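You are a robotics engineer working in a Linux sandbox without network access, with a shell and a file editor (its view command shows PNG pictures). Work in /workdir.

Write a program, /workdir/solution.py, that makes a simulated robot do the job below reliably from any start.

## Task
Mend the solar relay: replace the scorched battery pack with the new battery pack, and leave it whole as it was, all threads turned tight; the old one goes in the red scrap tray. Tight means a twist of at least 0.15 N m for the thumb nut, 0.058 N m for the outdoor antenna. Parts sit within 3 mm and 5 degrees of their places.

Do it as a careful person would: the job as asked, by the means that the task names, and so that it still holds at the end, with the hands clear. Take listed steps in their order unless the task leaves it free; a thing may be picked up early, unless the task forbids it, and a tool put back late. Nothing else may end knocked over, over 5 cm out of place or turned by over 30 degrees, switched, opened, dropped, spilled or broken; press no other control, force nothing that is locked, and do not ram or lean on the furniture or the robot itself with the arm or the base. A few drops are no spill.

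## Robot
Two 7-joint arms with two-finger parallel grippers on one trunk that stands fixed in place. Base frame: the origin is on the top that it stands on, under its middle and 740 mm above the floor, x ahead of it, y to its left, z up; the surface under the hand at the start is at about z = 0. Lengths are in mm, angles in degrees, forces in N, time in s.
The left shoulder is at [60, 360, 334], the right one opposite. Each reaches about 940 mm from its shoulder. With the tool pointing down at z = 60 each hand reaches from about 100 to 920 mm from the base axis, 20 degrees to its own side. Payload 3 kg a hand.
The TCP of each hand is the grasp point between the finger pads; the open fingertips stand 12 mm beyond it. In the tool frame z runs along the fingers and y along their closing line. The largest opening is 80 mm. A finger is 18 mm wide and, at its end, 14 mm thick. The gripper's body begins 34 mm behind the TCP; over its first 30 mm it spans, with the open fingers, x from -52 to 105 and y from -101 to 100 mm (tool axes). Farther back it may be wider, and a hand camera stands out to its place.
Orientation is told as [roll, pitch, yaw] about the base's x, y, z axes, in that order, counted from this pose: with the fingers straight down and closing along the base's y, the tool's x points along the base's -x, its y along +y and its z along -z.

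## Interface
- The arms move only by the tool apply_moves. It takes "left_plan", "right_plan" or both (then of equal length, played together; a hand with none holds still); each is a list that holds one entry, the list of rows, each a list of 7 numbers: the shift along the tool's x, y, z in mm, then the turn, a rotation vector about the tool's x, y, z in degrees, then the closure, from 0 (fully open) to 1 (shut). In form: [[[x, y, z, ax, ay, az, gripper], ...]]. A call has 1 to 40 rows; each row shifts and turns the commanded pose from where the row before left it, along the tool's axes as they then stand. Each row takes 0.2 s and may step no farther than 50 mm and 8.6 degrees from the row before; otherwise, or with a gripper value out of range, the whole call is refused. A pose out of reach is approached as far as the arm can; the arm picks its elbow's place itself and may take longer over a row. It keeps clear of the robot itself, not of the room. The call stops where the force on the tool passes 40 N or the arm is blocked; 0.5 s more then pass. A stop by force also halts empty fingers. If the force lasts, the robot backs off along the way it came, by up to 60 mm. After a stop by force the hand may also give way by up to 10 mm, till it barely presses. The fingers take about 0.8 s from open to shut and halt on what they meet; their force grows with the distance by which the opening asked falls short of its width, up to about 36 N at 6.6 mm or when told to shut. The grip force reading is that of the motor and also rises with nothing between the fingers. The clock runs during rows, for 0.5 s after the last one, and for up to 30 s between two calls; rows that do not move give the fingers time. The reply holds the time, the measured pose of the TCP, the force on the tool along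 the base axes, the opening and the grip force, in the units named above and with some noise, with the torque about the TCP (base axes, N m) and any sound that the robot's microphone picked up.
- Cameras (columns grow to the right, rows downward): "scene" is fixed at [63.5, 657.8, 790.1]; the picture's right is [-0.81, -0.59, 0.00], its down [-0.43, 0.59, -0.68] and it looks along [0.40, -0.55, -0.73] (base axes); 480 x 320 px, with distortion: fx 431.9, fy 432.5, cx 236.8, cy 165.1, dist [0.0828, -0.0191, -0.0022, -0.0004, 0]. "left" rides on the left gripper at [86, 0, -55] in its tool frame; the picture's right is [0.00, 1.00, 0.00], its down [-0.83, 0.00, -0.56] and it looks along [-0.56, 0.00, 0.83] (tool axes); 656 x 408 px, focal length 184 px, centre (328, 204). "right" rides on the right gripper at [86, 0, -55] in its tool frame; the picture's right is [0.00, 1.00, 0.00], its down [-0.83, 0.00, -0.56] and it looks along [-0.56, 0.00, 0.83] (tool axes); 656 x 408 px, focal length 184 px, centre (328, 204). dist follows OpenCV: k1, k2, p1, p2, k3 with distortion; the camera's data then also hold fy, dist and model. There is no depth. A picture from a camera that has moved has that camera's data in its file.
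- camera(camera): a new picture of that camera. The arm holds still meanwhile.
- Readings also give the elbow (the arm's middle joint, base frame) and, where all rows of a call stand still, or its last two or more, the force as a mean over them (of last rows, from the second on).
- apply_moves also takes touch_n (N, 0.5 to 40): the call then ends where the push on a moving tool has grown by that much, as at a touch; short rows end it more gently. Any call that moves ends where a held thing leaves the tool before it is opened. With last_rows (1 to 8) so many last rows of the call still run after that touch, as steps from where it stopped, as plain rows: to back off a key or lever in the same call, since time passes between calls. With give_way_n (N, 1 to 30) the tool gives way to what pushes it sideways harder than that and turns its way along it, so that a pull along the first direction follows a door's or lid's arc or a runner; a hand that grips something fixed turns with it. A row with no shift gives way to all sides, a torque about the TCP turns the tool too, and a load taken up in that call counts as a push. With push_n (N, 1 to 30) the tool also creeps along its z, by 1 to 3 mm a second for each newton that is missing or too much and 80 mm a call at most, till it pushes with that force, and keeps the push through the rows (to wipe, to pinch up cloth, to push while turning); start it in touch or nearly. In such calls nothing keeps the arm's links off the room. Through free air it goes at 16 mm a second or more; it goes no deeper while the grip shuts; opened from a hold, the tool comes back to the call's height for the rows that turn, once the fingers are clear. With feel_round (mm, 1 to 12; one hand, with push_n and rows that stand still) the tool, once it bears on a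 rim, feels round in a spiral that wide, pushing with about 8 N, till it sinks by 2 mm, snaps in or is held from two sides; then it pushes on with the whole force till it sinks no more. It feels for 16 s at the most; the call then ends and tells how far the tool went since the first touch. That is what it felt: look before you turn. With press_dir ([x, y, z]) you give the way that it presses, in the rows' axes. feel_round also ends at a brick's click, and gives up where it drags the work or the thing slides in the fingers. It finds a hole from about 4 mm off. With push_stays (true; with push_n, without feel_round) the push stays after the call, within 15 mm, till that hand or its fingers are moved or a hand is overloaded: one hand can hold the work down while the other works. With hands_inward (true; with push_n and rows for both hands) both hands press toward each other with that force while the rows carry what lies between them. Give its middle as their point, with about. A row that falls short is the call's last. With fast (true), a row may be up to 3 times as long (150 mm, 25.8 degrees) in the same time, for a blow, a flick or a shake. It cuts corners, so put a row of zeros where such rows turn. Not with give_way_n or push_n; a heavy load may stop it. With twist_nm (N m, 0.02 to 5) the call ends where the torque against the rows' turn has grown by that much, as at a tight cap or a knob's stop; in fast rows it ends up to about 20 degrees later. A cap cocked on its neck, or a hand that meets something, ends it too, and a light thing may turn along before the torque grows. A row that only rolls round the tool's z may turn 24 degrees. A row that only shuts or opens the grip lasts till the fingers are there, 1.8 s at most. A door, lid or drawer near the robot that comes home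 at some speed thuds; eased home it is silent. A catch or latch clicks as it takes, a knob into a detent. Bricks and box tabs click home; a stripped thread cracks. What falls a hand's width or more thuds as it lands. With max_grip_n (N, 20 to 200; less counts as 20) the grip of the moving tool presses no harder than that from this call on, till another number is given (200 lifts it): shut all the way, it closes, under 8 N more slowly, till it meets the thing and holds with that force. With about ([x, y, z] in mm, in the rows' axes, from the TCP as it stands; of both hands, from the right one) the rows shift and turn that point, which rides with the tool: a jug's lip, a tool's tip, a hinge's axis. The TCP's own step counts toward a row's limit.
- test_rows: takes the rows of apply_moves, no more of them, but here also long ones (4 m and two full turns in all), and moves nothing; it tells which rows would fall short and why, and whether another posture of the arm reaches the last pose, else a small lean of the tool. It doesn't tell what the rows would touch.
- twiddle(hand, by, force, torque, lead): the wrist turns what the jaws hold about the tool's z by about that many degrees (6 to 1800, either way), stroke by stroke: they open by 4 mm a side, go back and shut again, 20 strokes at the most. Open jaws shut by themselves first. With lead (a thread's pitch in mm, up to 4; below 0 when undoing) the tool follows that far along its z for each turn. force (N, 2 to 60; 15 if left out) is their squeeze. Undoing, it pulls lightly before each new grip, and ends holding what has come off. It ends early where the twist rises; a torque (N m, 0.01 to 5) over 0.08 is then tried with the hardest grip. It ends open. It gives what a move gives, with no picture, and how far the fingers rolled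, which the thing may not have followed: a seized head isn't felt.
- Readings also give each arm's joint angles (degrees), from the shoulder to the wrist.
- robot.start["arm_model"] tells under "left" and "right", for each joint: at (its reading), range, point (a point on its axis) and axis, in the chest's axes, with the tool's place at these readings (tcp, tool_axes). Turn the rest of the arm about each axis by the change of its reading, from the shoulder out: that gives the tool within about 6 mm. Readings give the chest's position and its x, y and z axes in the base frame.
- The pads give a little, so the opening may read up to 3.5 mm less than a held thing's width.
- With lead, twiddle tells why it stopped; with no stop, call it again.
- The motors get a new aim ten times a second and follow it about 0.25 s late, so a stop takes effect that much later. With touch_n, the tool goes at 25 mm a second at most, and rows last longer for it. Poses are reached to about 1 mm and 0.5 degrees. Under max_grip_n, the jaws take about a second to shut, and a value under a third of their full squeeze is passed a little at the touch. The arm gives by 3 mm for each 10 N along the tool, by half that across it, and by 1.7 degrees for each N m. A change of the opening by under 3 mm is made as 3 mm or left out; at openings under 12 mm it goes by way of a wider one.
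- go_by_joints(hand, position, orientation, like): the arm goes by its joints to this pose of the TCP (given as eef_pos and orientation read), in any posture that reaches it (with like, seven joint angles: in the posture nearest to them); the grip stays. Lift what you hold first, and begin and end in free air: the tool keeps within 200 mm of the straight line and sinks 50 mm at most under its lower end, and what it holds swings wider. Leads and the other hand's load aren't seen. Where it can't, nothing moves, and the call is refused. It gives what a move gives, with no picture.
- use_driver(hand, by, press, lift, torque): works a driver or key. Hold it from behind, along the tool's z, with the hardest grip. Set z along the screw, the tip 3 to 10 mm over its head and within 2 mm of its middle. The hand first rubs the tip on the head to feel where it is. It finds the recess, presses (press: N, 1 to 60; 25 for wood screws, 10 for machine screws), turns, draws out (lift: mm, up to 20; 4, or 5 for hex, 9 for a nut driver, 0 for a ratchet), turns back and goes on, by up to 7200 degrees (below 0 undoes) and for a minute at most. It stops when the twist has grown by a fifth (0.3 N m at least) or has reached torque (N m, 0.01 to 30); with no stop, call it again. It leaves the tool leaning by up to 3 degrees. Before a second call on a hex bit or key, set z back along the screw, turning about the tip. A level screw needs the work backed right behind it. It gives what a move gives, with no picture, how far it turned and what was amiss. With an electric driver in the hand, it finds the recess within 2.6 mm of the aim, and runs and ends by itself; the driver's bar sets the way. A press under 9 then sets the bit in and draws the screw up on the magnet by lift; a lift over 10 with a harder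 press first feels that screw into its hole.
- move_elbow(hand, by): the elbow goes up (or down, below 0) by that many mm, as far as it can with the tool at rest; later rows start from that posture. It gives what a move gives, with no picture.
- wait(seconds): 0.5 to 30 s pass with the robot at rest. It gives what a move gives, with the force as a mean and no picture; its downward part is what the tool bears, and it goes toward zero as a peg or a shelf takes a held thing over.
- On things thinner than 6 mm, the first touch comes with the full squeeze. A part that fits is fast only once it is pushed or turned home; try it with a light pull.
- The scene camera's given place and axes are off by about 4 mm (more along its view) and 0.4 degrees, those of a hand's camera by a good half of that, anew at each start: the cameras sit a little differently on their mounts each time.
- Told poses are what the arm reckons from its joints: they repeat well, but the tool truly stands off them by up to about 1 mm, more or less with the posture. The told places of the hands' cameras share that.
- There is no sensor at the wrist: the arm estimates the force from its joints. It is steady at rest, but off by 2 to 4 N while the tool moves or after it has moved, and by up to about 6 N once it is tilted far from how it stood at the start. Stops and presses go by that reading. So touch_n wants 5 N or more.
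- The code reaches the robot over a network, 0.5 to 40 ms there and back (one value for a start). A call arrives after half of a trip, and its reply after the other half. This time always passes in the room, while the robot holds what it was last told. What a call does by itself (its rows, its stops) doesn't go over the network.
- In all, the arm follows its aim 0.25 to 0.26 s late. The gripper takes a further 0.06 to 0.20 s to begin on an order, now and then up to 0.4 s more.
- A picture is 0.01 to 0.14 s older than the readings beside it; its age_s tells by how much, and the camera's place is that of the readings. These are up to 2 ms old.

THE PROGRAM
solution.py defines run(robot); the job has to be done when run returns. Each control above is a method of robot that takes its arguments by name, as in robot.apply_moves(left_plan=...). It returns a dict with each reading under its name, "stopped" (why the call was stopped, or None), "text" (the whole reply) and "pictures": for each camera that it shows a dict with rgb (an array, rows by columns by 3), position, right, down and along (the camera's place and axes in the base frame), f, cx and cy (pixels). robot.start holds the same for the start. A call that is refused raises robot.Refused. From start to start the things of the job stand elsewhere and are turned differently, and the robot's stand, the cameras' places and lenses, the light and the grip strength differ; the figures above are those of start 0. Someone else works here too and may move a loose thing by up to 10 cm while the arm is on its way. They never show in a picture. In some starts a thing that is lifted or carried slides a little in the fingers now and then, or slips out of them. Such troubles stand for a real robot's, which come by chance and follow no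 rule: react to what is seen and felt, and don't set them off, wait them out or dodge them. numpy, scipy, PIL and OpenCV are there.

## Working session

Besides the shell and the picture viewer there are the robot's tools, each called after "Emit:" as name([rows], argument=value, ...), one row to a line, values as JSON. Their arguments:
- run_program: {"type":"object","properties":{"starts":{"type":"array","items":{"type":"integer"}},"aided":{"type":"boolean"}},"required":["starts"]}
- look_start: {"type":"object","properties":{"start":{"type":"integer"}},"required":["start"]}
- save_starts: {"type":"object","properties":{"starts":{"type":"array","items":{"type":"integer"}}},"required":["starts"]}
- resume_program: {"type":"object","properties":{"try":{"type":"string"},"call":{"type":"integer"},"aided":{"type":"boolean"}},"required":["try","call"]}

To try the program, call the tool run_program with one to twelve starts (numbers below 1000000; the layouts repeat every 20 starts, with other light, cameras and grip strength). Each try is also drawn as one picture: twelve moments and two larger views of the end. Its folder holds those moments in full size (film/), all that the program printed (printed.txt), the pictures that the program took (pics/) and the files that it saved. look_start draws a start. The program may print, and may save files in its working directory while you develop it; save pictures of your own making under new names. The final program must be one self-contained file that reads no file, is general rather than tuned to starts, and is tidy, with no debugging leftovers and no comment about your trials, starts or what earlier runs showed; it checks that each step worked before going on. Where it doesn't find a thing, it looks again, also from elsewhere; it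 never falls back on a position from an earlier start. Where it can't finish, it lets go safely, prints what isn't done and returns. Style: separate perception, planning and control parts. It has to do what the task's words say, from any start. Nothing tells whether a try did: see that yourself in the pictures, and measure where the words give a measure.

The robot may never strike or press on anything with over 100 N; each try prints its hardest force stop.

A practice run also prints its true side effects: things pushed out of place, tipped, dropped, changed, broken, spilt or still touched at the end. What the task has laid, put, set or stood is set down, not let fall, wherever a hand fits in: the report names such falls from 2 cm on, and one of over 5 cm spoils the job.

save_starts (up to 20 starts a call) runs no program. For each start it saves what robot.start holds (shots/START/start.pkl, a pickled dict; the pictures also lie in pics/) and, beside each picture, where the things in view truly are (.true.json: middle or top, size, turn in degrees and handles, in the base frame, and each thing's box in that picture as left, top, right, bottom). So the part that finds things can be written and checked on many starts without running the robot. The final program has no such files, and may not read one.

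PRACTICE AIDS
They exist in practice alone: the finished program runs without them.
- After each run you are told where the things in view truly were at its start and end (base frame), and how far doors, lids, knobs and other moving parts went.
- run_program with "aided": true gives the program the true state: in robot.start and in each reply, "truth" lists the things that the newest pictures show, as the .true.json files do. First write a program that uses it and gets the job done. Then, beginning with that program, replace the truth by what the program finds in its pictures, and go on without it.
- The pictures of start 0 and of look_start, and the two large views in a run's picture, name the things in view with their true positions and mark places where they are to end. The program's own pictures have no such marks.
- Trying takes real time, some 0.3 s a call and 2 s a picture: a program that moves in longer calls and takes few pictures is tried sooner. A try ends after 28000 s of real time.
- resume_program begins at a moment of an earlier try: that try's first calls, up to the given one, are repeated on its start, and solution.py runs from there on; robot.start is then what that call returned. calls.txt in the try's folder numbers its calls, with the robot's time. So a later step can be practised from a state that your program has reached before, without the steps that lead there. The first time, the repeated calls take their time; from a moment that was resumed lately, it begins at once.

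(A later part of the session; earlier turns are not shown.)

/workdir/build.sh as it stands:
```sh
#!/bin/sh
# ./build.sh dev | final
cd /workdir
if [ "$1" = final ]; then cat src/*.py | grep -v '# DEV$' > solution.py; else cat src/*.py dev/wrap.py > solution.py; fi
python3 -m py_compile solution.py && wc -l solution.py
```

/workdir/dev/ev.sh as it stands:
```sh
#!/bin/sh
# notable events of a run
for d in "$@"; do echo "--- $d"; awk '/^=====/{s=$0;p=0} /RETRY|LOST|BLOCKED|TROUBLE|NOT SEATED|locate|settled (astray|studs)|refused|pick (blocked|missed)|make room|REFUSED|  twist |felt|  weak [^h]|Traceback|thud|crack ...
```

Emit:
run_program(starts=[3100,3101,3102,3103,3104,3105,3106,3107,3108,3109,3110,3111])

```text
start 3100: the program ran to its end; ended at 867 s after 531 calls; force stops 0; side effects: none; picture: runs/053_start3100/film.png
truly, at the start (base frame, mm): relay base middle [373.0, 83.0, 38.0], turned -167.0 degrees; solar cover middle [373.0, 83.0, 47.0], turned -167.0 degrees; new battery pack middle [346.0, 285.0, 10.0], turned -117.0 degrees; thumb nut middle [416.0, 93.0, 75.0], turned -167.0 degrees; thumb nut middle [330.0, 73.0, 75.0], turned -167.0 degrees; outdoor antenna middle [447.0, 74.0, 115.0], turned -167.0 degrees; red scrap tray top [397.0, -251.0, 4.0], turned -86.0 degrees; leaflet middle [614.0, 206.0, 133.0], turned -82.0 degrees; red scrap tray middle [397.0, -251.0, 12.0], turned -86.0 degrees
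truly, at the end (base frame, mm): relay base middle [370.0, 81.0, 38.0], turned -166.0 degrees; solar cover middle [370.0, 81.0, 47.0], turned -166.0 degrees; thumb nut middle [413.0, 92.0, 75.0], turned -150.0 degrees; outdoor antenna middle [445.0, 73.0, 115.0], turned 50.0 degrees; scorched battery pack middle [397.0, -251.0, 14.0], turned 94.0 degrees; red scrap tray top [397.0, -251.0, 4.0], turned -86.0 degrees; brown postal box lid flap middle [303.0, -870.0, 2.0], turned to 0.0 degrees (shut 90.0, open 0.0)
truly, parts that move: brown postal box lid flap turns from 90 (shut) to 0 (open) degrees: 0 at the start, 0 to 0 on the way, 0 at the end
The relay is mended.

start 3101: the program ran to its end; ended at 854 s after 525 calls; force stops 0; side effects: none; picture: runs/053_start3101/film.png
truly, at the start (base frame, mm): relay base middle [227.0, 111.0, 38.0], turned -117.0 degrees; solar cover middle [227.0, 111.0, 47.0], turned -117.0 degrees; new battery pack middle [385.0, 22.0, 10.0], turned -90.0 degrees; thumb nut middle [247.0, 150.0, 75.0], turned -117.0 degrees; thumb nut middle [207.0, 71.0, 75.0], turned -117.0 degrees; outdoor antenna middle [282.0, 161.0, 115.0], turned -117.0 degrees; red scrap tray top [351.0, -181.0, 4.0], turned -125.0 degrees; leaflet middle [623.0, 146.0, 133.0], turned -81.0 degrees; red scrap tray middle [351.0, -181.0, 12.0], turned -125.0 degrees
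truly, at the end (base frame, mm): relay base middle [223.0, 109.0, 38.0], turned -115.0 degrees; solar cover middle [222.0, 109.0, 47.0], turned -115.0 degrees; new battery pack middle [223.0, 109.0, 20.0], turned -115.0 degrees; thumb nut middle [242.0, 148.0, 75.0], turned -175.0 degrees; thumb nut middle [204.0, 69.0, 75.0], turned -180.0 degrees; outdoor antenna middle [276.0, 161.0, 115.0], turned 100.0 degrees; scorched battery pack middle [351.0, -181.0, 14.0], turned -125.0 degrees; red scrap tray top [351.0, -181.0, 4.0], turned -125.0 degrees; brown postal box lid flap middle [303.0, -870.0, 2.0], turned to 0.0 degrees (shut 90.0, open 0.0)
truly, parts that move: brown postal box lid flap turns from 90 (shut) to 0 (open) degrees: 0 at the start, 0 to 0 on the way, 0 at the end
The relay is mended.

start 3102: the program ran to its end; ended at 913 s after 562 calls; force stops 0; side effects: none; picture: runs/053_start3102/film.png
truly, at the start (base frame, mm): relay base middle [278.0, 56.0, 38.0], turned -132.0 degrees; solar cover middle [278.0, 56.0, 47.0], turned -132.0 degrees; new battery pack middle [282.0, 228.0, 10.0], turned 177.0 degrees; thumb nut middle [308.0, 89.0, 75.0], turned -132.0 degrees; thumb nut middle [249.0, 24.0, 75.0], turned -132.0 degrees; outdoor antenna middle [345.0, 91.0, 115.0], turned -132.0 degrees; red scrap tray top [293.0, -167.0, 4.0], turned 145.0 degrees; leaflet middle [567.0, -147.0, 133.0], turned -77.0 degrees; red scrap tray middle [293.0, -167.0, 12.0], turned 145.0 degrees
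truly, at the end (base frame, mm): relay base middle [283.0, 55.0, 38.0], turned -129.0 degrees; solar cover middle [283.0, 56.0, 47.0], turned -129.0 degrees; thumb nut middle [311.0, 89.0, 75.0], turned 180.0 degrees; thumb nut middle [255.0, 21.0, 75.0], turned 137.0 degrees; outdoor antenna middle [347.0, 93.0, 115.0], turned 71.0 degrees; scorched battery pack middle [295.0, -168.0, 14.0], turned -36.0 degrees; red scrap tray top [293.0, -167.0, 4.0], turned 145.0 degrees
The relay is mended.

start 3103: the program ran to its end; ended at 910 s after 584 calls; force stops 0; side effects: none; picture: runs/053_start3103/film.png
truly, at the start (base frame, mm): relay base middle [186.0, 128.0, 38.0], turned -72.0 degrees; solar cover middle [186.0, 128.0, 47.0], turned -72.0 degrees; new battery pack middle [329.0, 118.0, 10.0], turned -13.0 degrees; thumb nut middle [173.0, 170.0, 75.0], turned -72.0 degrees; thumb nut middle [199.0, 86.0, 75.0], turned -72.0 degrees; outdoor antenna middle [189.0, 202.0, 115.0], turned -72.0 degrees; red scrap tray top [320.0, -94.0, 4.0], turned -58.0 degrees; leaflet middle [576.0, 55.0, 133.0], turned -91.0 degrees; red scrap tray middle [320.0, -94.0, 12.0], turned -58.0 degrees
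truly, at the end (base frame, mm): relay base middle [186.0, 129.0, 38.0], turned -72.0 degrees; solar cover middle [186.0, 129.0, 47.0], turned -72.0 degrees; new battery pack middle [186.0, 129.0, 20.0], turned -72.0 degrees; thumb nut middle [172.0, 170.0, 75.0], turned -132.0 degrees; thumb nut middle [199.0, 87.0, 75.0], turned -139.0 degrees; outdoor antenna middle [188.0, 203.0, 115.0], turned 145.0 degrees; scorched battery pack middle [320.0, -93.0, 14.0], turned -58.0 degrees; red scrap tray top [320.0, -94.0, 4.0], turned -58.0 degrees
The relay is mended.

start 3104: the program ran to its end; ended at 878 s after 540 calls; force stops 0; side effects: none; picture: runs/053_start3104/film.png
truly, at the start (base frame, mm): relay base middle [176.0, 68.0, 38.0], turned -122.0 degrees; solar cover middle [176.0, 68.0, 47.0], turned -122.0 degrees; new battery pack middle [321.0, 172.0, 10.0], turned -113.0 degrees; thumb nut middle [200.0, 105.0, 75.0], turned -122.0 degrees; thumb nut middle [153.0, 31.0, 75.0], turned -122.0 degrees; outdoor antenna middle [235.0, 114.0, 115.0], turned -122.0 degrees; red scrap tray top [511.0, -96.0, 4.0], turned -84.0 degrees; red scrap tray middle [511.0, -96.0, 12.0], turned -84.0 degrees; leaflet middle [620.0, 232.0, 133.0], turned -90.0 degrees
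truly, at the end (base frame, mm): relay base middle [176.0, 67.0, 38.0], turned -120.0 degrees; solar cover middle [176.0, 68.0, 47.0], turned -120.0 degrees; new battery pack middle [176.0, 67.0, 20.0], turned -120.0 degrees; thumb nut middle [198.0, 105.0, 75.0], turned 152.0 degrees; thumb nut middle [154.0, 30.0, 75.0], turned -124.0 degrees; outdoor antenna middle [234.0, 115.0, 115.0], turned 104.0 degrees; red scrap tray top [511.0, -96.0, 4.0], turned -84.0 degrees; brown postal box lid flap middle [303.0, -870.0, 2.0], turned to 0.0 degrees (shut 90.0, open 0.0)
truly, parts that move: brown postal box lid flap turns from 90 (shut) to 0 (open) degrees: 0 at the start, 0 to 0 on the way, 0 at the end
The relay is mended.

start 3105: the program ran to its end; ended at 972 s after 614 calls; force stops 0; side effects: none; picture: runs/053_start3105/film.png
truly, at the start (base frame, mm): relay base middle [333.0, 184.0, 38.0], turned -135.0 degrees; solar cover middle [333.0, 184.0, 47.0], turned -135.0 degrees; new battery pack middle [520.0, 317.0, 10.0], turned 76.0 degrees; thumb nut middle [364.0, 215.0, 75.0], turned -135.0 degrees; thumb nut middle [302.0, 153.0, 75.0], turned -135.0 degrees; outdoor antenna middle [401.0, 215.0, 115.0], turned -135.0 degrees; red scrap tray top [332.0, -108.0, 4.0], turned -65.0 degrees; leaflet middle [629.0, -72.0, 133.0], turned -96.0 degrees; red scrap tray middle [332.0, -108.0, 12.0], turned -65.0 degrees
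truly, at the end (base frame, mm): relay base middle [338.0, 186.0, 38.0], turned -136.0 degrees; short sleeve middle [369.0, 217.0, 41.0], turned 160.0 degrees; solar cover middle [339.0, 186.0, 47.0], turned -136.0 degrees; new battery pack middle [338.0, 186.0, 20.0], turned -136.0 degrees; thumb nut middle [370.0, 217.0, 75.0], turned 147.0 degrees; thumb nut middle [307.0, 155.0, 75.0], turned 130.0 degrees; outdoor antenna middle [406.0, 216.0, 115.0], turned 81.0 degrees; scorched battery pack middle [332.0, -108.0, 14.0], turned -65.0 degrees; red scrap tray top [332.0, -108.0, 4.0], turned -65.0 degrees
The relay is mended.

start 3106: the program ran to its end; ended at 861 s after 534 calls; force stops 0; side effects: none; picture: runs/053_start3106/film.png
truly, at the start (base frame, mm): relay base middle [336.0, 65.0, 38.0], turned -119.0 degrees; solar cover middle [336.0, 65.0, 47.0], turned -119.0 degrees; new battery pack middle [445.0, 211.0, 10.0], turned -9.0 degrees; thumb nut middle [357.0, 103.0, 75.0], turned -119.0 degrees; thumb nut middle [314.0, 26.0, 75.0], turned -119.0 degrees; outdoor antenna middle [392.0, 113.0, 115.0], turned -119.0 degrees; red scrap tray top [367.0, -178.0, 4.0], turned -38.0 degrees; leaflet middle [598.0, -187.0, 133.0], turned -86.0 degrees; red scrap tray middle [367.0, -178.0, 12.0], turned -38.0 degrees
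truly, at the end (base frame, mm): relay base middle [335.0, 64.0, 38.0], turned -118.0 degrees; solar cover middle [335.0, 65.0, 47.0], turned -118.0 degrees; new battery pack middle [335.0, 64.0, 20.0], turned -118.0 degrees; thumb nut middle [356.0, 103.0, 75.0], turned 65.0 degrees; thumb nut middle [314.0, 25.0, 75.0], turned 145.0 degrees; outdoor antenna middle [391.0, 113.0, 115.0], turned 109.0 degrees; scorched battery pack middle [366.0, -177.0, 14.0], turned -38.0 degrees; red scrap tray top [367.0, -178.0, 4.0], turned -38.0 degrees
The relay is mended.

start 3107: the program ran to its end; ended at 912 s after 565 calls; force stops 0; side effects: none; picture: runs/053_start3107/film.png
truly, at the start (base frame, mm): relay base middle [262.0, -135.0, 38.0], turned -112.0 degrees; solar cover middle [262.0, -135.0, 47.0], turned -112.0 degrees; new battery pack middle [338.0, 163.0, 10.0], turned 31.0 degrees; thumb nut middle [279.0, -94.0, 75.0], turned -112.0 degrees; thumb nut middle [246.0, -176.0, 75.0], turned -112.0 degrees; outdoor antenna middle [312.0, -80.0, 115.0], turned -112.0 degrees; red scrap tray top [227.0, -377.0, 4.0], turned -103.0 degrees; leaflet middle [559.0, -13.0, 133.0], turned -90.0 degrees; red scrap tray middle [227.0, -377.0, 12.0], turned -103.0 degrees
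truly, at the end (base frame, mm): relay base middle [262.0, -130.0, 38.0], turned -114.0 degrees; solar cover middle [262.0, -130.0, 47.0], turned -114.0 degrees; thumb nut middle [280.0, -90.0, 75.0], turned 168.0 degrees; thumb nut middle [244.0, -170.0, 75.0], turned 152.0 degrees; outdoor antenna middle [314.0, -77.0, 115.0], turned 112.0 degrees; scorched battery pack middle [235.0, -351.0, 14.0], turned -133.0 degrees; red scrap tray top [227.0, -377.0, 4.0], turned -103.0 degrees
The relay is mended.

start 3108: the program ran to its end; ended at 954 s after 585 calls; force stops 0; side effects: none; picture: runs/053_start3108/film.png
truly, at the start (base frame, mm): relay base middle [386.0, 166.0, 38.0], turned -85.0 degrees; solar cover middle [386.0, 166.0, 47.0], turned -85.0 degrees; new battery pack middle [303.0, 365.0, 10.0], turned 140.0 degrees; thumb nut middle [382.0, 210.0, 75.0], turned -85.0 degrees; thumb nut middle [389.0, 122.0, 75.0], turned -85.0 degrees; outdoor antenna middle [406.0, 238.0, 115.0], turned -85.0 degrees; red scrap tray top [362.0, -110.0, 4.0], turned -106.0 degrees; leaflet middle [597.0, 183.0, 133.0], turned -80.0 degrees
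truly, at the end (base frame, mm): relay base middle [384.0, 169.0, 38.0], turned -84.0 degrees; solar cover middle [384.0, 170.0, 47.0], turned -84.0 degrees; new battery pack middle [384.0, 169.0, 20.0], turned -84.0 degrees; thumb nut middle [379.0, 213.0, 75.0], turned -145.0 degrees; thumb nut middle [389.0, 125.0, 75.0], turned 179.0 degrees; outdoor antenna middle [402.0, 241.0, 115.0], turned 141.0 degrees; scorched battery pack middle [362.0, -109.0, 14.0], turned -106.0 degrees; red scrap tray top [362.0, -110.0, 4.0], turned -106.0 degrees
The relay is mended.

start 3109: the program ran to its end; ended at 960 s after 591 calls; force stops 0; side effects: none; picture: runs/053_start3109/film.png
truly, at the start (base frame, mm): relay base middle [209.0, -123.0, 38.0], turned -123.0 degrees; solar cover middle [209.0, -123.0, 47.0], turned -123.0 degrees; new battery pack middle [197.0, 105.0, 10.0], turned 70.0 degrees; thumb nut middle [233.0, -86.0, 75.0], turned -123.0 degrees; thumb nut middle [185.0, -160.0, 75.0], turned -123.0 degrees; outdoor antenna middle [269.0, -78.0, 115.0], turned -123.0 degrees; red scrap tray top [378.0, -341.0, 4.0], turned -84.0 degrees; leaflet middle [588.0, 48.0, 133.0], turned -90.0 degrees; red scrap tray middle [378.0, -341.0, 12.0], turned -84.0 degrees
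truly, at the end (base frame, mm): relay base middle [213.0, -121.0, 38.0], turned -134.0 degrees; solar cover middle [213.0, -122.0, 47.0], turned -135.0 degrees; thumb nut middle [243.0, -90.0, 75.0], turned 128.0 degrees; thumb nut middle [182.0, -153.0, 75.0], turned 156.0 degrees; outdoor antenna middle [280.0, -89.0, 115.0], turned 116.0 degrees; scorched battery pack middle [376.0, -323.0, 14.0], turned -84.0 degrees; red scrap tray top [378.0, -342.0, 4.0], turned -84.0 degrees
The relay is mended.

start 3110: the program ran to its end; ended at 897 s after 540 calls; force stops 0; side effects: none; picture: runs/053_start3110/film.png
truly, at the start (base frame, mm): relay base middle [390.0, -62.0, 38.0], turned -175.0 degrees; solar cover middle [390.0, -62.0, 47.0], turned -175.0 degrees; new battery pack middle [344.0, 131.0, 10.0], turned -9.0 degrees; thumb nut middle [434.0, -59.0, 75.0], turned -175.0 degrees; thumb nut middle [346.0, -66.0, 75.0], turned -175.0 degrees; outdoor antenna middle [462.0, -83.0, 115.0], turned -175.0 degrees; red scrap tray top [408.0, -223.0, 4.0], turned -117.0 degrees; leaflet middle [649.0, 16.0, 133.0], turned -81.0 degrees; red scrap tray middle [408.0, -223.0, 12.0], turned -117.0 degrees
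truly, at the end (base frame, mm): solar cover middle [389.0, -56.0, 47.0], turned -178.0 degrees; thumb nut middle [433.0, -55.0, 75.0], turned 99.0 degrees; thumb nut middle [345.0, -58.0, 75.0], turned 106.0 degrees; outdoor antenna middle [460.0, -80.0, 115.0], turned 20.0 degrees; scorched battery pack middle [408.0, -224.0, 14.0], turned -117.0 degrees; red scrap tray top [408.0, -223.0, 4.0], turned -117.0 degrees
The relay is mended.

start 3111: the program ran to its end; ended at 857 s after 536 calls; force stops 0; side effects: none; picture: runs/053_start3111/film.png
truly, at the start (base frame, mm): relay base middle [349.0, 88.0, 38.0], turned -99.0 degrees; solar cover middle [349.0, 88.0, 47.0], turned -99.0 degrees; new battery pack middle [430.0, 301.0, 10.0], turned 17.0 degrees; thumb nut middle [356.0, 132.0, 75.0], turned -99.0 degrees; thumb nut middle [342.0, 45.0, 75.0], turned -99.0 degrees; outdoor antenna middle [386.0, 153.0, 115.0], turned -99.0 degrees; red scrap tray top [408.0, -233.0, 4.0], turned -79.0 degrees; leaflet middle [663.0, 69.0, 133.0], turned -90.0 degrees; red scrap tray middle [408.0, -233.0, 12.0], turned -79.0 degrees
truly, at the end (base frame, mm): relay base middle [348.0, 90.0, 38.0], turned -98.0 degrees; solar cover middle [348.0, 91.0, 47.0], turned -98.0 degrees; new battery pack middle [348.0, 90.0, 20.0], turned -98.0 degrees; thumb nut middle [355.0, 134.0, 75.0], turned -143.0 degrees; thumb nut middle [342.0, 47.0, 75.0], turned 176.0 degrees; outdoor antenna middle [384.0, 156.0, 115.0], turned 38.0 degrees; scorched battery pack middle [409.0, -232.0, 14.0], turned -79.0 degrees; red scrap tray top [408.0, -233.0, 4.0], turned -79.0 degrees
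The relay is mended.
```

```bash
cd /workdir; N=30 dev/ev.sh runs/053_* | grep -v "  twist \|weak" | cut -c1-150 | awk '/^=====/{h=$0;next}{if(h){print h;h=""};print}'; grep -h "  twist" runs/053_*/log.txt | awk '{print $2,$NF}' | sort | awk '{a[$1]=a[$1]" "$2} END{for(k in a) print k,a[k]}'
```

```text
--- runs/053_start3100
===== 18 antenna relay call 478 t 767
--- runs/053_start3101
===== 18 antenna relay call 472 t 754
--- runs/053_start3102
===== 18 antenna relay call 502 t 803
--- runs/053_start3103
===== 11 clamp relay call 309 t 450
RETRY the clamp has been moved
RETRY the clamp has been moved
===== 18 antenna relay call 513 t 793
--- runs/053_start3104
===== 18 antenna relay call 487 t 776
--- runs/053_start3105
===== 11 clamp relay call 320 t 486
RETRY the clamp has been moved
RETRY the clamp has been moved
===== 18 antenna relay call 553 t 861
--- runs/053_start3106
===== 10 new pack relay call 263 t 398
RETRY the new pack has been moved
===== 18 antenna relay call 481 t 762
--- runs/053_start3107
===== 9 old pack tray call 253 t 392
   way refused
RETRY the arm finds no way
===== 18 antenna relay call 512 t 811
--- runs/053_start3108
===== 11 clamp relay call 296 t 458
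RETRY the clamp has been moved
RETRY the clamp has been moved
===== 18 antenna relay call 525 t 847
--- runs/053_start3109
===== 18 antenna relay call 538 t 858
--- runs/053_start3110
===== 18 antenna relay call 487 t 795
--- runs/053_start3111
thumb  -0.01 0.11 0.12 0.14 0.15 0.16 0.17 0.18 0.19 0.2 0.2 0.2 0.22 0.23 0.23 0.23 0.26 0.27 0.27 0.27 0.28 0.29 0.29 0.32 0.32 0.33 0.33 0.34 0.35 0.36 0.37 0.37 0.38 0.39 0.4
antenna  0.1 0.1 0.11 0.11 0.14 0.14 0.16 0.16 0.17 0.17 0.17 0.19 0.2 0.2
```

```bash
cd /workdir; cat src/40_control.py | sed -n '/def roll/,$p'; for r in 3104 3100; do grep -n "===== 1[67]" -A75 runs/053_start$r/log.txt | grep "=====\|twis\| tw \|touch \|plan p" | cut -c1-230; done
```

```text
    def roll(self, angle, pitch=0.0, step=23.0, **guards):
        """Turn about the tool's axis, clockwise from above, sinking by `pitch` a turn. True if stopped."""
        goal = changed(self.stance, z=self.stance[2] - pitch * angle / 360, yaw=self.stance[3] - angle)
        return self.play(list(np.linspace(self.stance, goal, math.ceil(abs(angle) / step) + 1)[1:]), **guards)

    def turn_about(self, axis, angle):
        """Screw the tool clockwise about an upright axis that need not be its own."""
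        start, first = self.stance, Pose.flat(*axis[:2]).inverse() @ tool_pose(self.stance)
        self.play([stance_of(Pose.flat(*axis[:2], -PITCH * a / 360, -a) @ first, start[3] - a)
                   for a in np.linspace(0, angle, math.ceil(abs(angle) / 8) + 1)[1:]])

    def wind(self, angle, sweep, opening, **guards):
        """Turn a threaded part by regripped strokes between two yaws. Returns the angle that a stop left undone."""
        first, last = sweep[::-1] if angle > 0 else sweep
        while abs(angle) > 1:
            if abs(last - self.stance[3]) < min(abs(angle), 40):
                self.grip(opening)
                self.roll(self.stance[3] - first)
            if self.opening:
                self.grip(0)
            yaw = self.stance[3]
            stopped = self.roll(math.copysign(min(abs(angle), abs(last - yaw)), angle), PITCH, **guards)
            angle -= yaw - self.stance[3]
            if stopped:
                return angle
        return 0

    def twiddle(self, angle, torque):
        """Screw on gently. True if the twist has risen to the torque; the jaws end open."""
        self.reply = self.robot.twiddle(hand=self.side, by=angle, force=15, torque=torque, lead=PITCH)
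        self._take_measured(self.stance[3])
        self.opening = self.width
        return "rose to the torque" in self.reply["text"]

    def try_twist(self, angle, opening):
        """Grip, turn on by an angle and let go. Returns by how much the twist on the wrist fell as the jaws opened."""
        self.grip(0)
        self.roll(angle, step=2)
        held = self.read("wrist_torque")[2]
        self.grip(opening)
        return held - self.read("wrist_torque")[2]


629:===== 16 thumb nut relay call 358 t 528
630-  plan pick table True [236.3, -92.1, 14.5, 105.0, -0.0, 0.0] 0 24.4
642-  plan put relay [199.3, 106.3, 81.5, 179.6, -0.0, 0.0] 0.0
653-   touch True -0.39 [0.0, 0.4, 5.6]
662-#377 ap r 550.7 200.8 106.0 86.7 | 0.1 0.1 -23.9 F 1.8 -2.9 1.3 T 0.05 w 24.3 J -2 96 twist=0.24
666-#381 ap r 559.0 199.8 106.6 86.1 | -0.1 0.0 -24.1 F -1.7 -3.2 1.0 T -0.13 w 24.0 J -4 96 twist=0.24
670-#385 ap r 567.8 199.5 106.7 85.6 | 0.1 0.0 -24.1 F -2.3 -2.2 1.3 T 0.27 w 24.3 J -4 95 twist=0.24
674-#389 ap r 576.3 199.7 106.5 84.8 | 0.0 0.0 -23.8 F -0.3 0.2 -0.4 T 0.07 w 24.0 J -4 95 twist=0.24
678-#393 ap r 585.2 199.5 106.7 83.5 | 0.0 0.2 -24.1 F -0.2 -1.3 0.6 T -0.07 w 24.3 J -4 95 twist=0.24
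682-#397 ap r 591.3 200.0 106.4 84.1 | -0.1 0.1 -125.9 F 2.1 -0.2 -0.3 T 0.2 w 24.0 J 42 -136 twist=0.24 stopped in row 3 (right hand): the torque grew by the amount asked; the commanded pose is now the measured one
689-#402 ap r 597.9 200.3 105.8 83.4 | 0.0 -0.1 -23.7 F 1.7 -3.8 2.5 T 0.17 w 24.0 J -4 95 twist=0.24
693-#406 ap r 607.0 199.6 106.4 82.5 | 0.0 0.0 -23.8 F -1.7 -1.6 1.4 T 0.04 w 24.3 J -3 96 twist=0.24
697-#410 ap r 613.7 199.4 106.5 81.9 | -0.1 -0.3 -136.6 F -1.1 -0.3 0.6 T 0.07 w 24.0 J 41 -126 twist=0.24
704-#415 tw r 644.8 199.3 105.6 82.0 | 0.0 -0.1 115.9 F 0.47 -0.54 0.61 T 0.02 w 38.9 J 11 -36 by=700 force=15 torqu=0.18 lead=1.0 fingers rolled: 209.0 strokes: 4 stopped: the twist at the wrist rose to the torque asked for
715:===== 17 thumb nut relay call 421 t 651
716-  plan pick table True [332.0, 68.1, 14.5, 120.0, -0.0, 0.0] 0 24.4
728-  plan put relay [154.8, 30.6, 81.5, 180.2, -0.0, 0.0] 0.0
739-   touch True -0.43 [0.2, -0.4, 5.6]
748-#440 ap r 673.4 154.0 31.0 86.9 | 0.3 -0.1 -20.9 F 0.8 -0.1 0.8 T 0.28 w 24.3 J 1 98 twist=0.24 stopped in row 6 (right hand): the torque grew by the amount asked; the commanded pose is now the measured one
757-#447 ap r 684.5 154.2 30.8 85.9 | -0.1 -0.1 -20.6 F 1.8 -0.6 1.8 T 0.15 w 24.0 J 5 99 twist=0.24
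761-#451 ap r 693.2 153.1 30.4 85.1 | -0.2 -0.1 -20.8 F -1.2 -1.3 0.9 T 0.23 w 24.3 J 5 99 twist=0.24
765-#455 ap r 702.0 153.1 30.0 84.4 | -0.3 0.0 -20.8 F -2.0 -1.9 1.2 T 0.09 w 24.0 J 5 99 twist=0.24
769-#459 ap r 711.1 153.2 31.0 84.1 | -0.2 0.0 -20.5 F -2.7 0.5 2.0 T 0.21 w 24.3 J 5 99 twist=0.24
773-#463 ap r 717.7 153.7 30.7 84.0 | 0.0 -0.4 -117.0 F -0.3 0.7 0.2 T 0.09 w 24.0 J 42 -149 twist=0.24 stopped in row 3 (right hand): the torque grew by the amount asked; the commanded pose is now the measured one
780-#468 ap r 724.4 153.6 30.6 83.0 | -0.2 -0.1 -20.7 F -0.1 -1.0 0.6 T 0.11 w 24.0 J 5 99 twist=0.24
784-#472 ap r 733.1 154.0 29.8 81.4 | -0.1 -0.2 -20.8 F 2.7 -1.7 -1.4 T 0.09 w 24.3 J 4 99 twist=0.24
788-#476 ap r 739.7 154.0 30.3 81.5 | 0.2 -0.2 -135.2 F 0.9 -0.3 0.3 T -0.09 w 24.0 J 39 -131 twist=0.24
624:===== 16 thumb nut relay call 355 t 520
625-  plan pick table True [268.1, 196.9, 14.5, 255.0, -0.0, 0.0] 0 24.4
637-  plan put relay [412.9, 93.5, 81.5, 164.5, -0.0, 0.0] 0.0
648-   touch True -0.32 [0.7, -0.2, 5.7]
657-#374 ap r 545.3 413.6 92.2 87.3 | 0.1 0.1 -45.2 F -0.6 -3.2 1.2 T 0.05 w 23.8 J -17 87 twist=0.24
661-#378 ap r 554.1 412.6 92.9 85.6 | -0.1 0.0 -44.9 F -3.3 -0.9 1.3 T 0.1 w 24.4 J -18 86 twist=0.24
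665-#382 ap r 564.1 412.7 93.0 85.3 | -0.1 -0.1 -45.1 F -2.1 -1.3 1.1 T 0.1 w 23.8 J -18 86 twist=0.24
669-#386 ap r 572.8 412.9 93.1 84.6 | 0.1 -0.1 -45.2 F -2.1 1.2 0.3 T 0.16 w 24.4 J -18 87 twist=0.24
673-#390 ap r 582.1 412.9 93.1 83.5 | -0.2 -0.1 -44.9 F -0.9 -0.4 2.4 T 0.03 w 23.8 J -19 86 twist=0.24
677-#394 ap r 590.7 413.2 92.6 83.3 | -0.3 0.0 -44.8 F -1.0 1.4 1.1 T 0.0 w 24.4 J -18 86 twist=0.24
681-#398 ap r 599.0 412.9 93.4 82.5 | 0.0 0.0 -45.2 F -3.0 -0.7 2.2 T 0.21 w 24.0 J -19 86 twist=0.24
685-#402 ap r 605.4 413.4 93.3 82.6 | 0.2 0.0 -151.5 F 1.0 -1.5 0.9 T 0.04 w 24.4 J 29 -138 twist=0.24
692-#407 tw r 635.5 412.6 92.5 81.4 | 0.0 0.0 88.1 F -1.31 -2.2 2.57 T 0.14 w 39.2 J 11 -29 by=700 force=15 torqu=0.18 lead=1.0 fingers rolled: 216.0 strokes: 4 stopped: the twist at the wrist rose to the torque asked for
696-   twist thumb nut 639.3 1 0.2
713:===== 17 thumb nut relay call 420 t 648
714-  plan pick table True [315.9, -60.2, 14.5, 60.0, -0.0, 0.0] 0 24.4
726-  plan put relay [326.0, 71.7, 81.5, 164.1, -0.0, 0.0] 0.0
737-   touch True -0.17 [0.1, -0.1, 5.8]
746-#439 ap r 671.2 326.2 71.2 86.8 | -0.1 0.1 -39.1 F -2.9 -4.5 1.7 T 0.2 w 23.8 J -7 93 twist=0.24
750-#443 ap r 679.7 325.8 71.9 86.2 | 0.1 0.1 -38.8 F -2.4 -2.1 1.3 T 0.02 w 24.4 J -6 94 twist=0.24
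754-#447 ap r 688.0 326.0 71.9 85.0 | 0.0 -0.2 -38.5 F -3.5 -0.2 2.1 T 0.12 w 23.8 J -8 93 twist=0.24
758-#451 ap r 699.0 326.3 71.7 84.0 | -0.1 0.1 -38.7 F -2.0 -0.9 0.8 T 0.08 w 24.4 J -7 93 twist=0.24
762-#455 ap r 708.8 326.2 71.5 83.9 | -0.2 -0.1 -38.7 F -2.8 -0.6 1.7 T 0.14 w 23.8 J -6 94 twist=0.24
766-#459 ap r 716.9 325.8 71.9 83.7 | 0.1 0.2 -39.0 F -2.7 -1.0 1.9 T 0.08 w 24.4 J -7 93 twist=0.24
770-#463 ap r 725.0 326.7 71.4 82.2 | -0.1 0.1 -38.7 F -3.8 -1.1 1.1 T 0.08 w 24.0 J -8 92 twist=0.24
774-#467 ap r 731.7 326.5 71.6 82.4 | -0.2 0.0 -151.9 F -2.0 -0.6 0.9 T 0.12 w 24.4 J 37 -127 twist=0.24
781-#472 tw r 761.7 326.4 71.0 82.1 | 0.0 0.2 109.4 F -2.12 -0.71 1.66 T 0.02 w 38.0 J 13 -43 by=700 force=15 torqu=0.18 lead=1.0 fingers rolled: 208.0 strokes: 4 stopped: the twist at the wrist rose to the torque asked for
785-   twist thumb nut 765.3 1 0.29
```

```bash
cd /workdir; sed -n '788,812p' runs/053_start3104/log.txt | grep -v gap | cut -c1-250; echo; sed -n '685,712p' runs/053_start3100/log.txt | grep -v gap | cut -c1-250
```

```text
#476 ap r 739.7 154.0 30.3 81.5 | 0.2 -0.2 -135.2 F 0.9 -0.3 0.3 T -0.09 w 24.0 J 39 -131 twist=0.24
#477 ap r 740.9 154.0 30.3 81.5 | 0.1 -0.1 -135.2 F 0.8 -0.5 0.3 T -0.14 w 31.9 J 39 -131
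#478 pic 87
   thread thumb nut q 0.67 e 0.73 n 100 moved [-0.1, -0.8, 0.0] 0.2 tilt 0.0
#479 ap r 742.3 153.2 29.3 81.6 | 0.1 -0.1 -135.2 F 1.2 -0.3 0.3 T -0.02 w 31.9 J 39 -131
#480 ap r 743.9 154.0 29.1 81.4 | 0.4 -0.1 121.4 F 1.2 -0.5 0.4 T 0.13 w 31.9 J 24 -37
#481 tw r 769.8 153.5 29.3 80.5 | 0.0 0.0 109.1 F 0.51 -0.44 0.43 T 0.11 w 39.2 J 27 -21 by=700 force=15 torqu=0.18 lead=1.0 fingers rolled: 230.0 strokes: 4 stopped: the twist at the wrist rose to the torque asked for
#482 ap r 771.0 153.5 29.3 80.5 | 0.0 0.0 109.1 F 0.35 -0.42 0.74 T 0.09 w 24.0 J 27 -21
#483 ap r 772.7 153.4 29.5 80.5 | 0.0 0.0 98.8 F 0.7 -0.9 2.5 T 0.4 w 24.0 J 25 -12
#484 ap r 773.6 153.3 29.5 80.5 | 0.0 0.0 98.2 F 0.7 -0.51 0.82 T 0.03 w 31.9 J 25 -11
   twist thumb nut 773.6 1 0.37
#485 ap r 774.4 153.4 29.5 80.5 | 0.0 0.0 98.2 F 0.68 -0.5 0.78 T 0.02 w 31.9 J 25 -11
#486 ap r 775.7 153.5 29.1 107.8 | 0.0 0.0 98.1 F 0.1 -0.1 0.6 T 0.01 w 31.9 J 30 -18
#487 pic 88
   follow cover q 0.79 e 0.83 n 100 moved [0.1, 0.1, -0.0] -0.0 tilt 0.0
   seated thumb nut q 0.96 e 1.0 n 100 moved [0.1, 0.7, -1.1] -2.1 tilt 0.7
===== 18 antenna relay call 487 t 776
  plan pick table True [285.0, -12.4, 71.0, 105.0, -0.0, 0.0] 0 9.6
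#488 test 
#489 ap r 778.1 285.1 -12.6 126.2 | 0.0 -0.1 105.1 F -0.8 -1.1 0.9 T 0.11 w 21.9 J 21 -47
#490 pic 89
   follow antenna q 0.82 e 0.96 n 100 moved [-0.3, 0.1, -0.0] 8.7 tilt 0.0

#402 ap r 605.4 413.4 93.3 82.6 | 0.2 0.0 -151.5 F 1.0 -1.5 0.9 T 0.04 w 24.4 J 29 -138 twist=0.24
#403 ap r 606.3 412.4 93.5 82.5 | 0.2 0.0 -151.5 F -1.4 -0.6 0.9 T 0.09 w 32.4 J 29 -138
#404 pic 78
   thread thumb nut q 0.69 e 0.78 n 100 moved [-1.2, -0.8, 0.0] 8.3 tilt 0.0
#405 ap r 607.7 412.2 92.4 82.4 | 0.2 0.0 -151.5 F -1.0 -0.7 1.2 T 0.05 w 32.4 J 29 -138
#406 ap r 609.3 411.3 92.4 82.0 | 0.2 -0.2 96.8 F -0.9 0.3 1.6 T 0.01 w 32.4 J 9 -40
#407 tw r 635.5 412.6 92.5 81.4 | 0.0 0.0 88.1 F -1.31 -2.2 2.57 T 0.14 w 39.2 J 11 -29 by=700 force=15 torqu=0.18 lead=1.0 fingers rolled: 216.0 strokes: 4 stopped: the twist at the wrist rose to the torque asked for
#408 ap r 636.7 412.6 92.5 81.4 | 0.0 0.0 88.0 F -1.3 -2.26 2.8 T 0.2 w 23.8 J 11 -29
#409 ap r 638.4 412.6 92.5 81.4 | 0.0 0.0 77.6 F -1.3 -1.7 1.7 T 0.29 w 23.8 J 9 -20
#410 ap r 639.3 412.6 92.5 81.4 | 0.0 0.0 77.1 F -0.7 -1.7 1.81 T 0.09 w 31.8 J 9 -19
   twist thumb nut 639.3 1 0.2
#411 ap r 640.0 412.6 92.5 81.4 | 0.0 0.0 77.1 F -0.69 -1.67 1.8 T 0.1 w 31.8 J 9 -19
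#412 pic 79
   thread thumb nut q 0.77 e 0.82 n 100 moved [0.6, 1.3, 0.0] 7.8 tilt 0.0
#413 ap r 641.3 411.7 93.7 81.4 | 0.0 0.0 77.1 F -0.6 -2.2 1.5 T 0.13 w 31.8 J 9 -19
#414 ap r 642.1 411.6 93.6 81.3 | -0.1 0.1 97.6 F -1.7 -1.1 2.2 T -0.01 w 31.8 J 13 -37
#415 ap r 643.0 411.9 93.5 81.2 | -0.2 0.1 97.1 F -0.66 -1.14 2.59 T -0.02 w 24.4 J 13 -36
#416 ap r 644.7 412.1 94.0 81.2 | 0.0 0.2 86.6 F 0.0 -0.3 1.1 T 0.18 w 24.4 J 11 -27
#417 ap r 645.6 412.2 93.9 81.3 | 0.0 0.2 86.2 F -0.63 -0.84 1.08 T -0.01 w 32.4 J 11 -27
   twist thumb nut 645.6 2 0.19
#418 ap r 646.4 412.2 93.9 81.3 | 0.0 0.2 86.2 F -0.54 -0.93 2.06 T 0.0 w 32.4 J 11 -27
#419 ap r 647.7 411.7 93.8 108.2 | 0.0 0.2 86.2 F -0.8 -0.4 1.6 T -0.03 w 32.4 J 12 -28
#420 pic 80
   follow cover q 0.82 e 0.86 n 100 moved [-0.7, -0.5, 0.0] -0.1 tilt 0.0
   seated thumb nut q 0.94 e 0.97 n 100 moved [0.3, -0.5, -0.0] 1.1 tilt 0.9
```

```bash
cd /workdir; cat dev/x_drop.py; cat dev/drops.sh; grep -h "^LOST" runs/04[1-9]_*/log.txt runs/05[1-3]_*/log.txt | sort | uniq -c
```

```text
import random as _rd
DROP_P, DROP_STEPS, DROP_ROWS = 0.3, None, (3, 16)
_drop = dict(left=None, step=0, job=None, rng=None)
_take_up, _play = Job.take_up, Arm.play
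def _taken(job, part, grip):
    _drop['job'] = job
    if _drop['rng'] is None: _drop['rng'] = _rd.Random(str(PROXY.start['right_eef_pos']) + str(PROXY.start['left_eef_pos']) + SALT)
    _drop['left'] = None
    if _drop['step'] != _step[0]:
        _drop['step'] = _step[0]
        if _drop["rng"].random() < DROP_P or _step[0] in (DROP_STEPS or ()):
            _drop['left'] = _drop['rng'].randint(*DROP_ROWS)
    _take_up(job, part, grip)
def _played(arm, stances, **g):
    job = _drop['job']
    if job and job.load and _drop['left'] is not None and not g:
        k = _drop['left']
        if k < len(stances):
            _drop['left'] = None
            part = stances[:k + 3]
            rows, arm.commanded = arm._rows(part); arm.stance = np.array(part[-1], float)
            for r in rows[k:]: r[6] = max(0, 1 - (arm.width + 8) / 80)
            rows += [[0] * 6 + [rows[-1][6]]] * 3
            arm.reply = arm.robot.apply_moves(**{f'{arm.side}_plan': [rows]})
            log('DROP', job.load.name, 'from', part[k][:3])
            raise Lost()
        _drop['left'] -= len(stances)
    return _play(arm, stances, **g)
Job.take_up, Arm.play = _taken, _played
SALT = ''
#!/bin/sh
# steps with a drop, condensed
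for d in "$@"; do echo "--- $d"; awk '/^=====/{s=$2;p=0} /^DROP|^LOST/{if(!p)printf "\nS%s ",s;p=1} p&&/^DROP/{printf "%s ",$0} p&&/^   locate/{sub(/.* q /,"q");sub(/ e .*\] -?[0-9.]+ tilt/," t");printf "{%s} ",$0} p&&/settled/{printf "%s ",$2} p&&/plan pick/{printf "pick(c%s) ",$(NF-1)} p&&/plan put/{printf "put(%s t%d) ",$3,$NF} p&&/^(RETRY|LOST|BLOCKED|NOT SEATED|== make)|pick (blocked|missed)/{printf "%s ",($1=="pick"?$2:$1)} /TROUBLE|Error/{printf "\n!! S%s %s",s,$0}END{print ""}' $d/log.txt | grep -v '^$' | cut -c1-${W:-420}; done
      1 LOST antenna
      1 LOST board a part has slipped out
      5 LOST cover
      1 LOST cover a part has slipped out
      1 LOST new pack
      2 LOST new pack a part has slipped out
      3 LOST old pack
      2 LOST old pack a part has slipped out
      5 LOST sleeve
      7 LOST thumb nut
      1 LOST thumb nut a part has slipped out
```

```bash
cd /workdir; ./build.sh dev; cat dev/x_drop.py >> solution.py; echo "DROP_P=0.2; DROP_STEPS=(); DROP_ROWS=(3,12)" >> solution.py
```

```text
2321 solution.py
```

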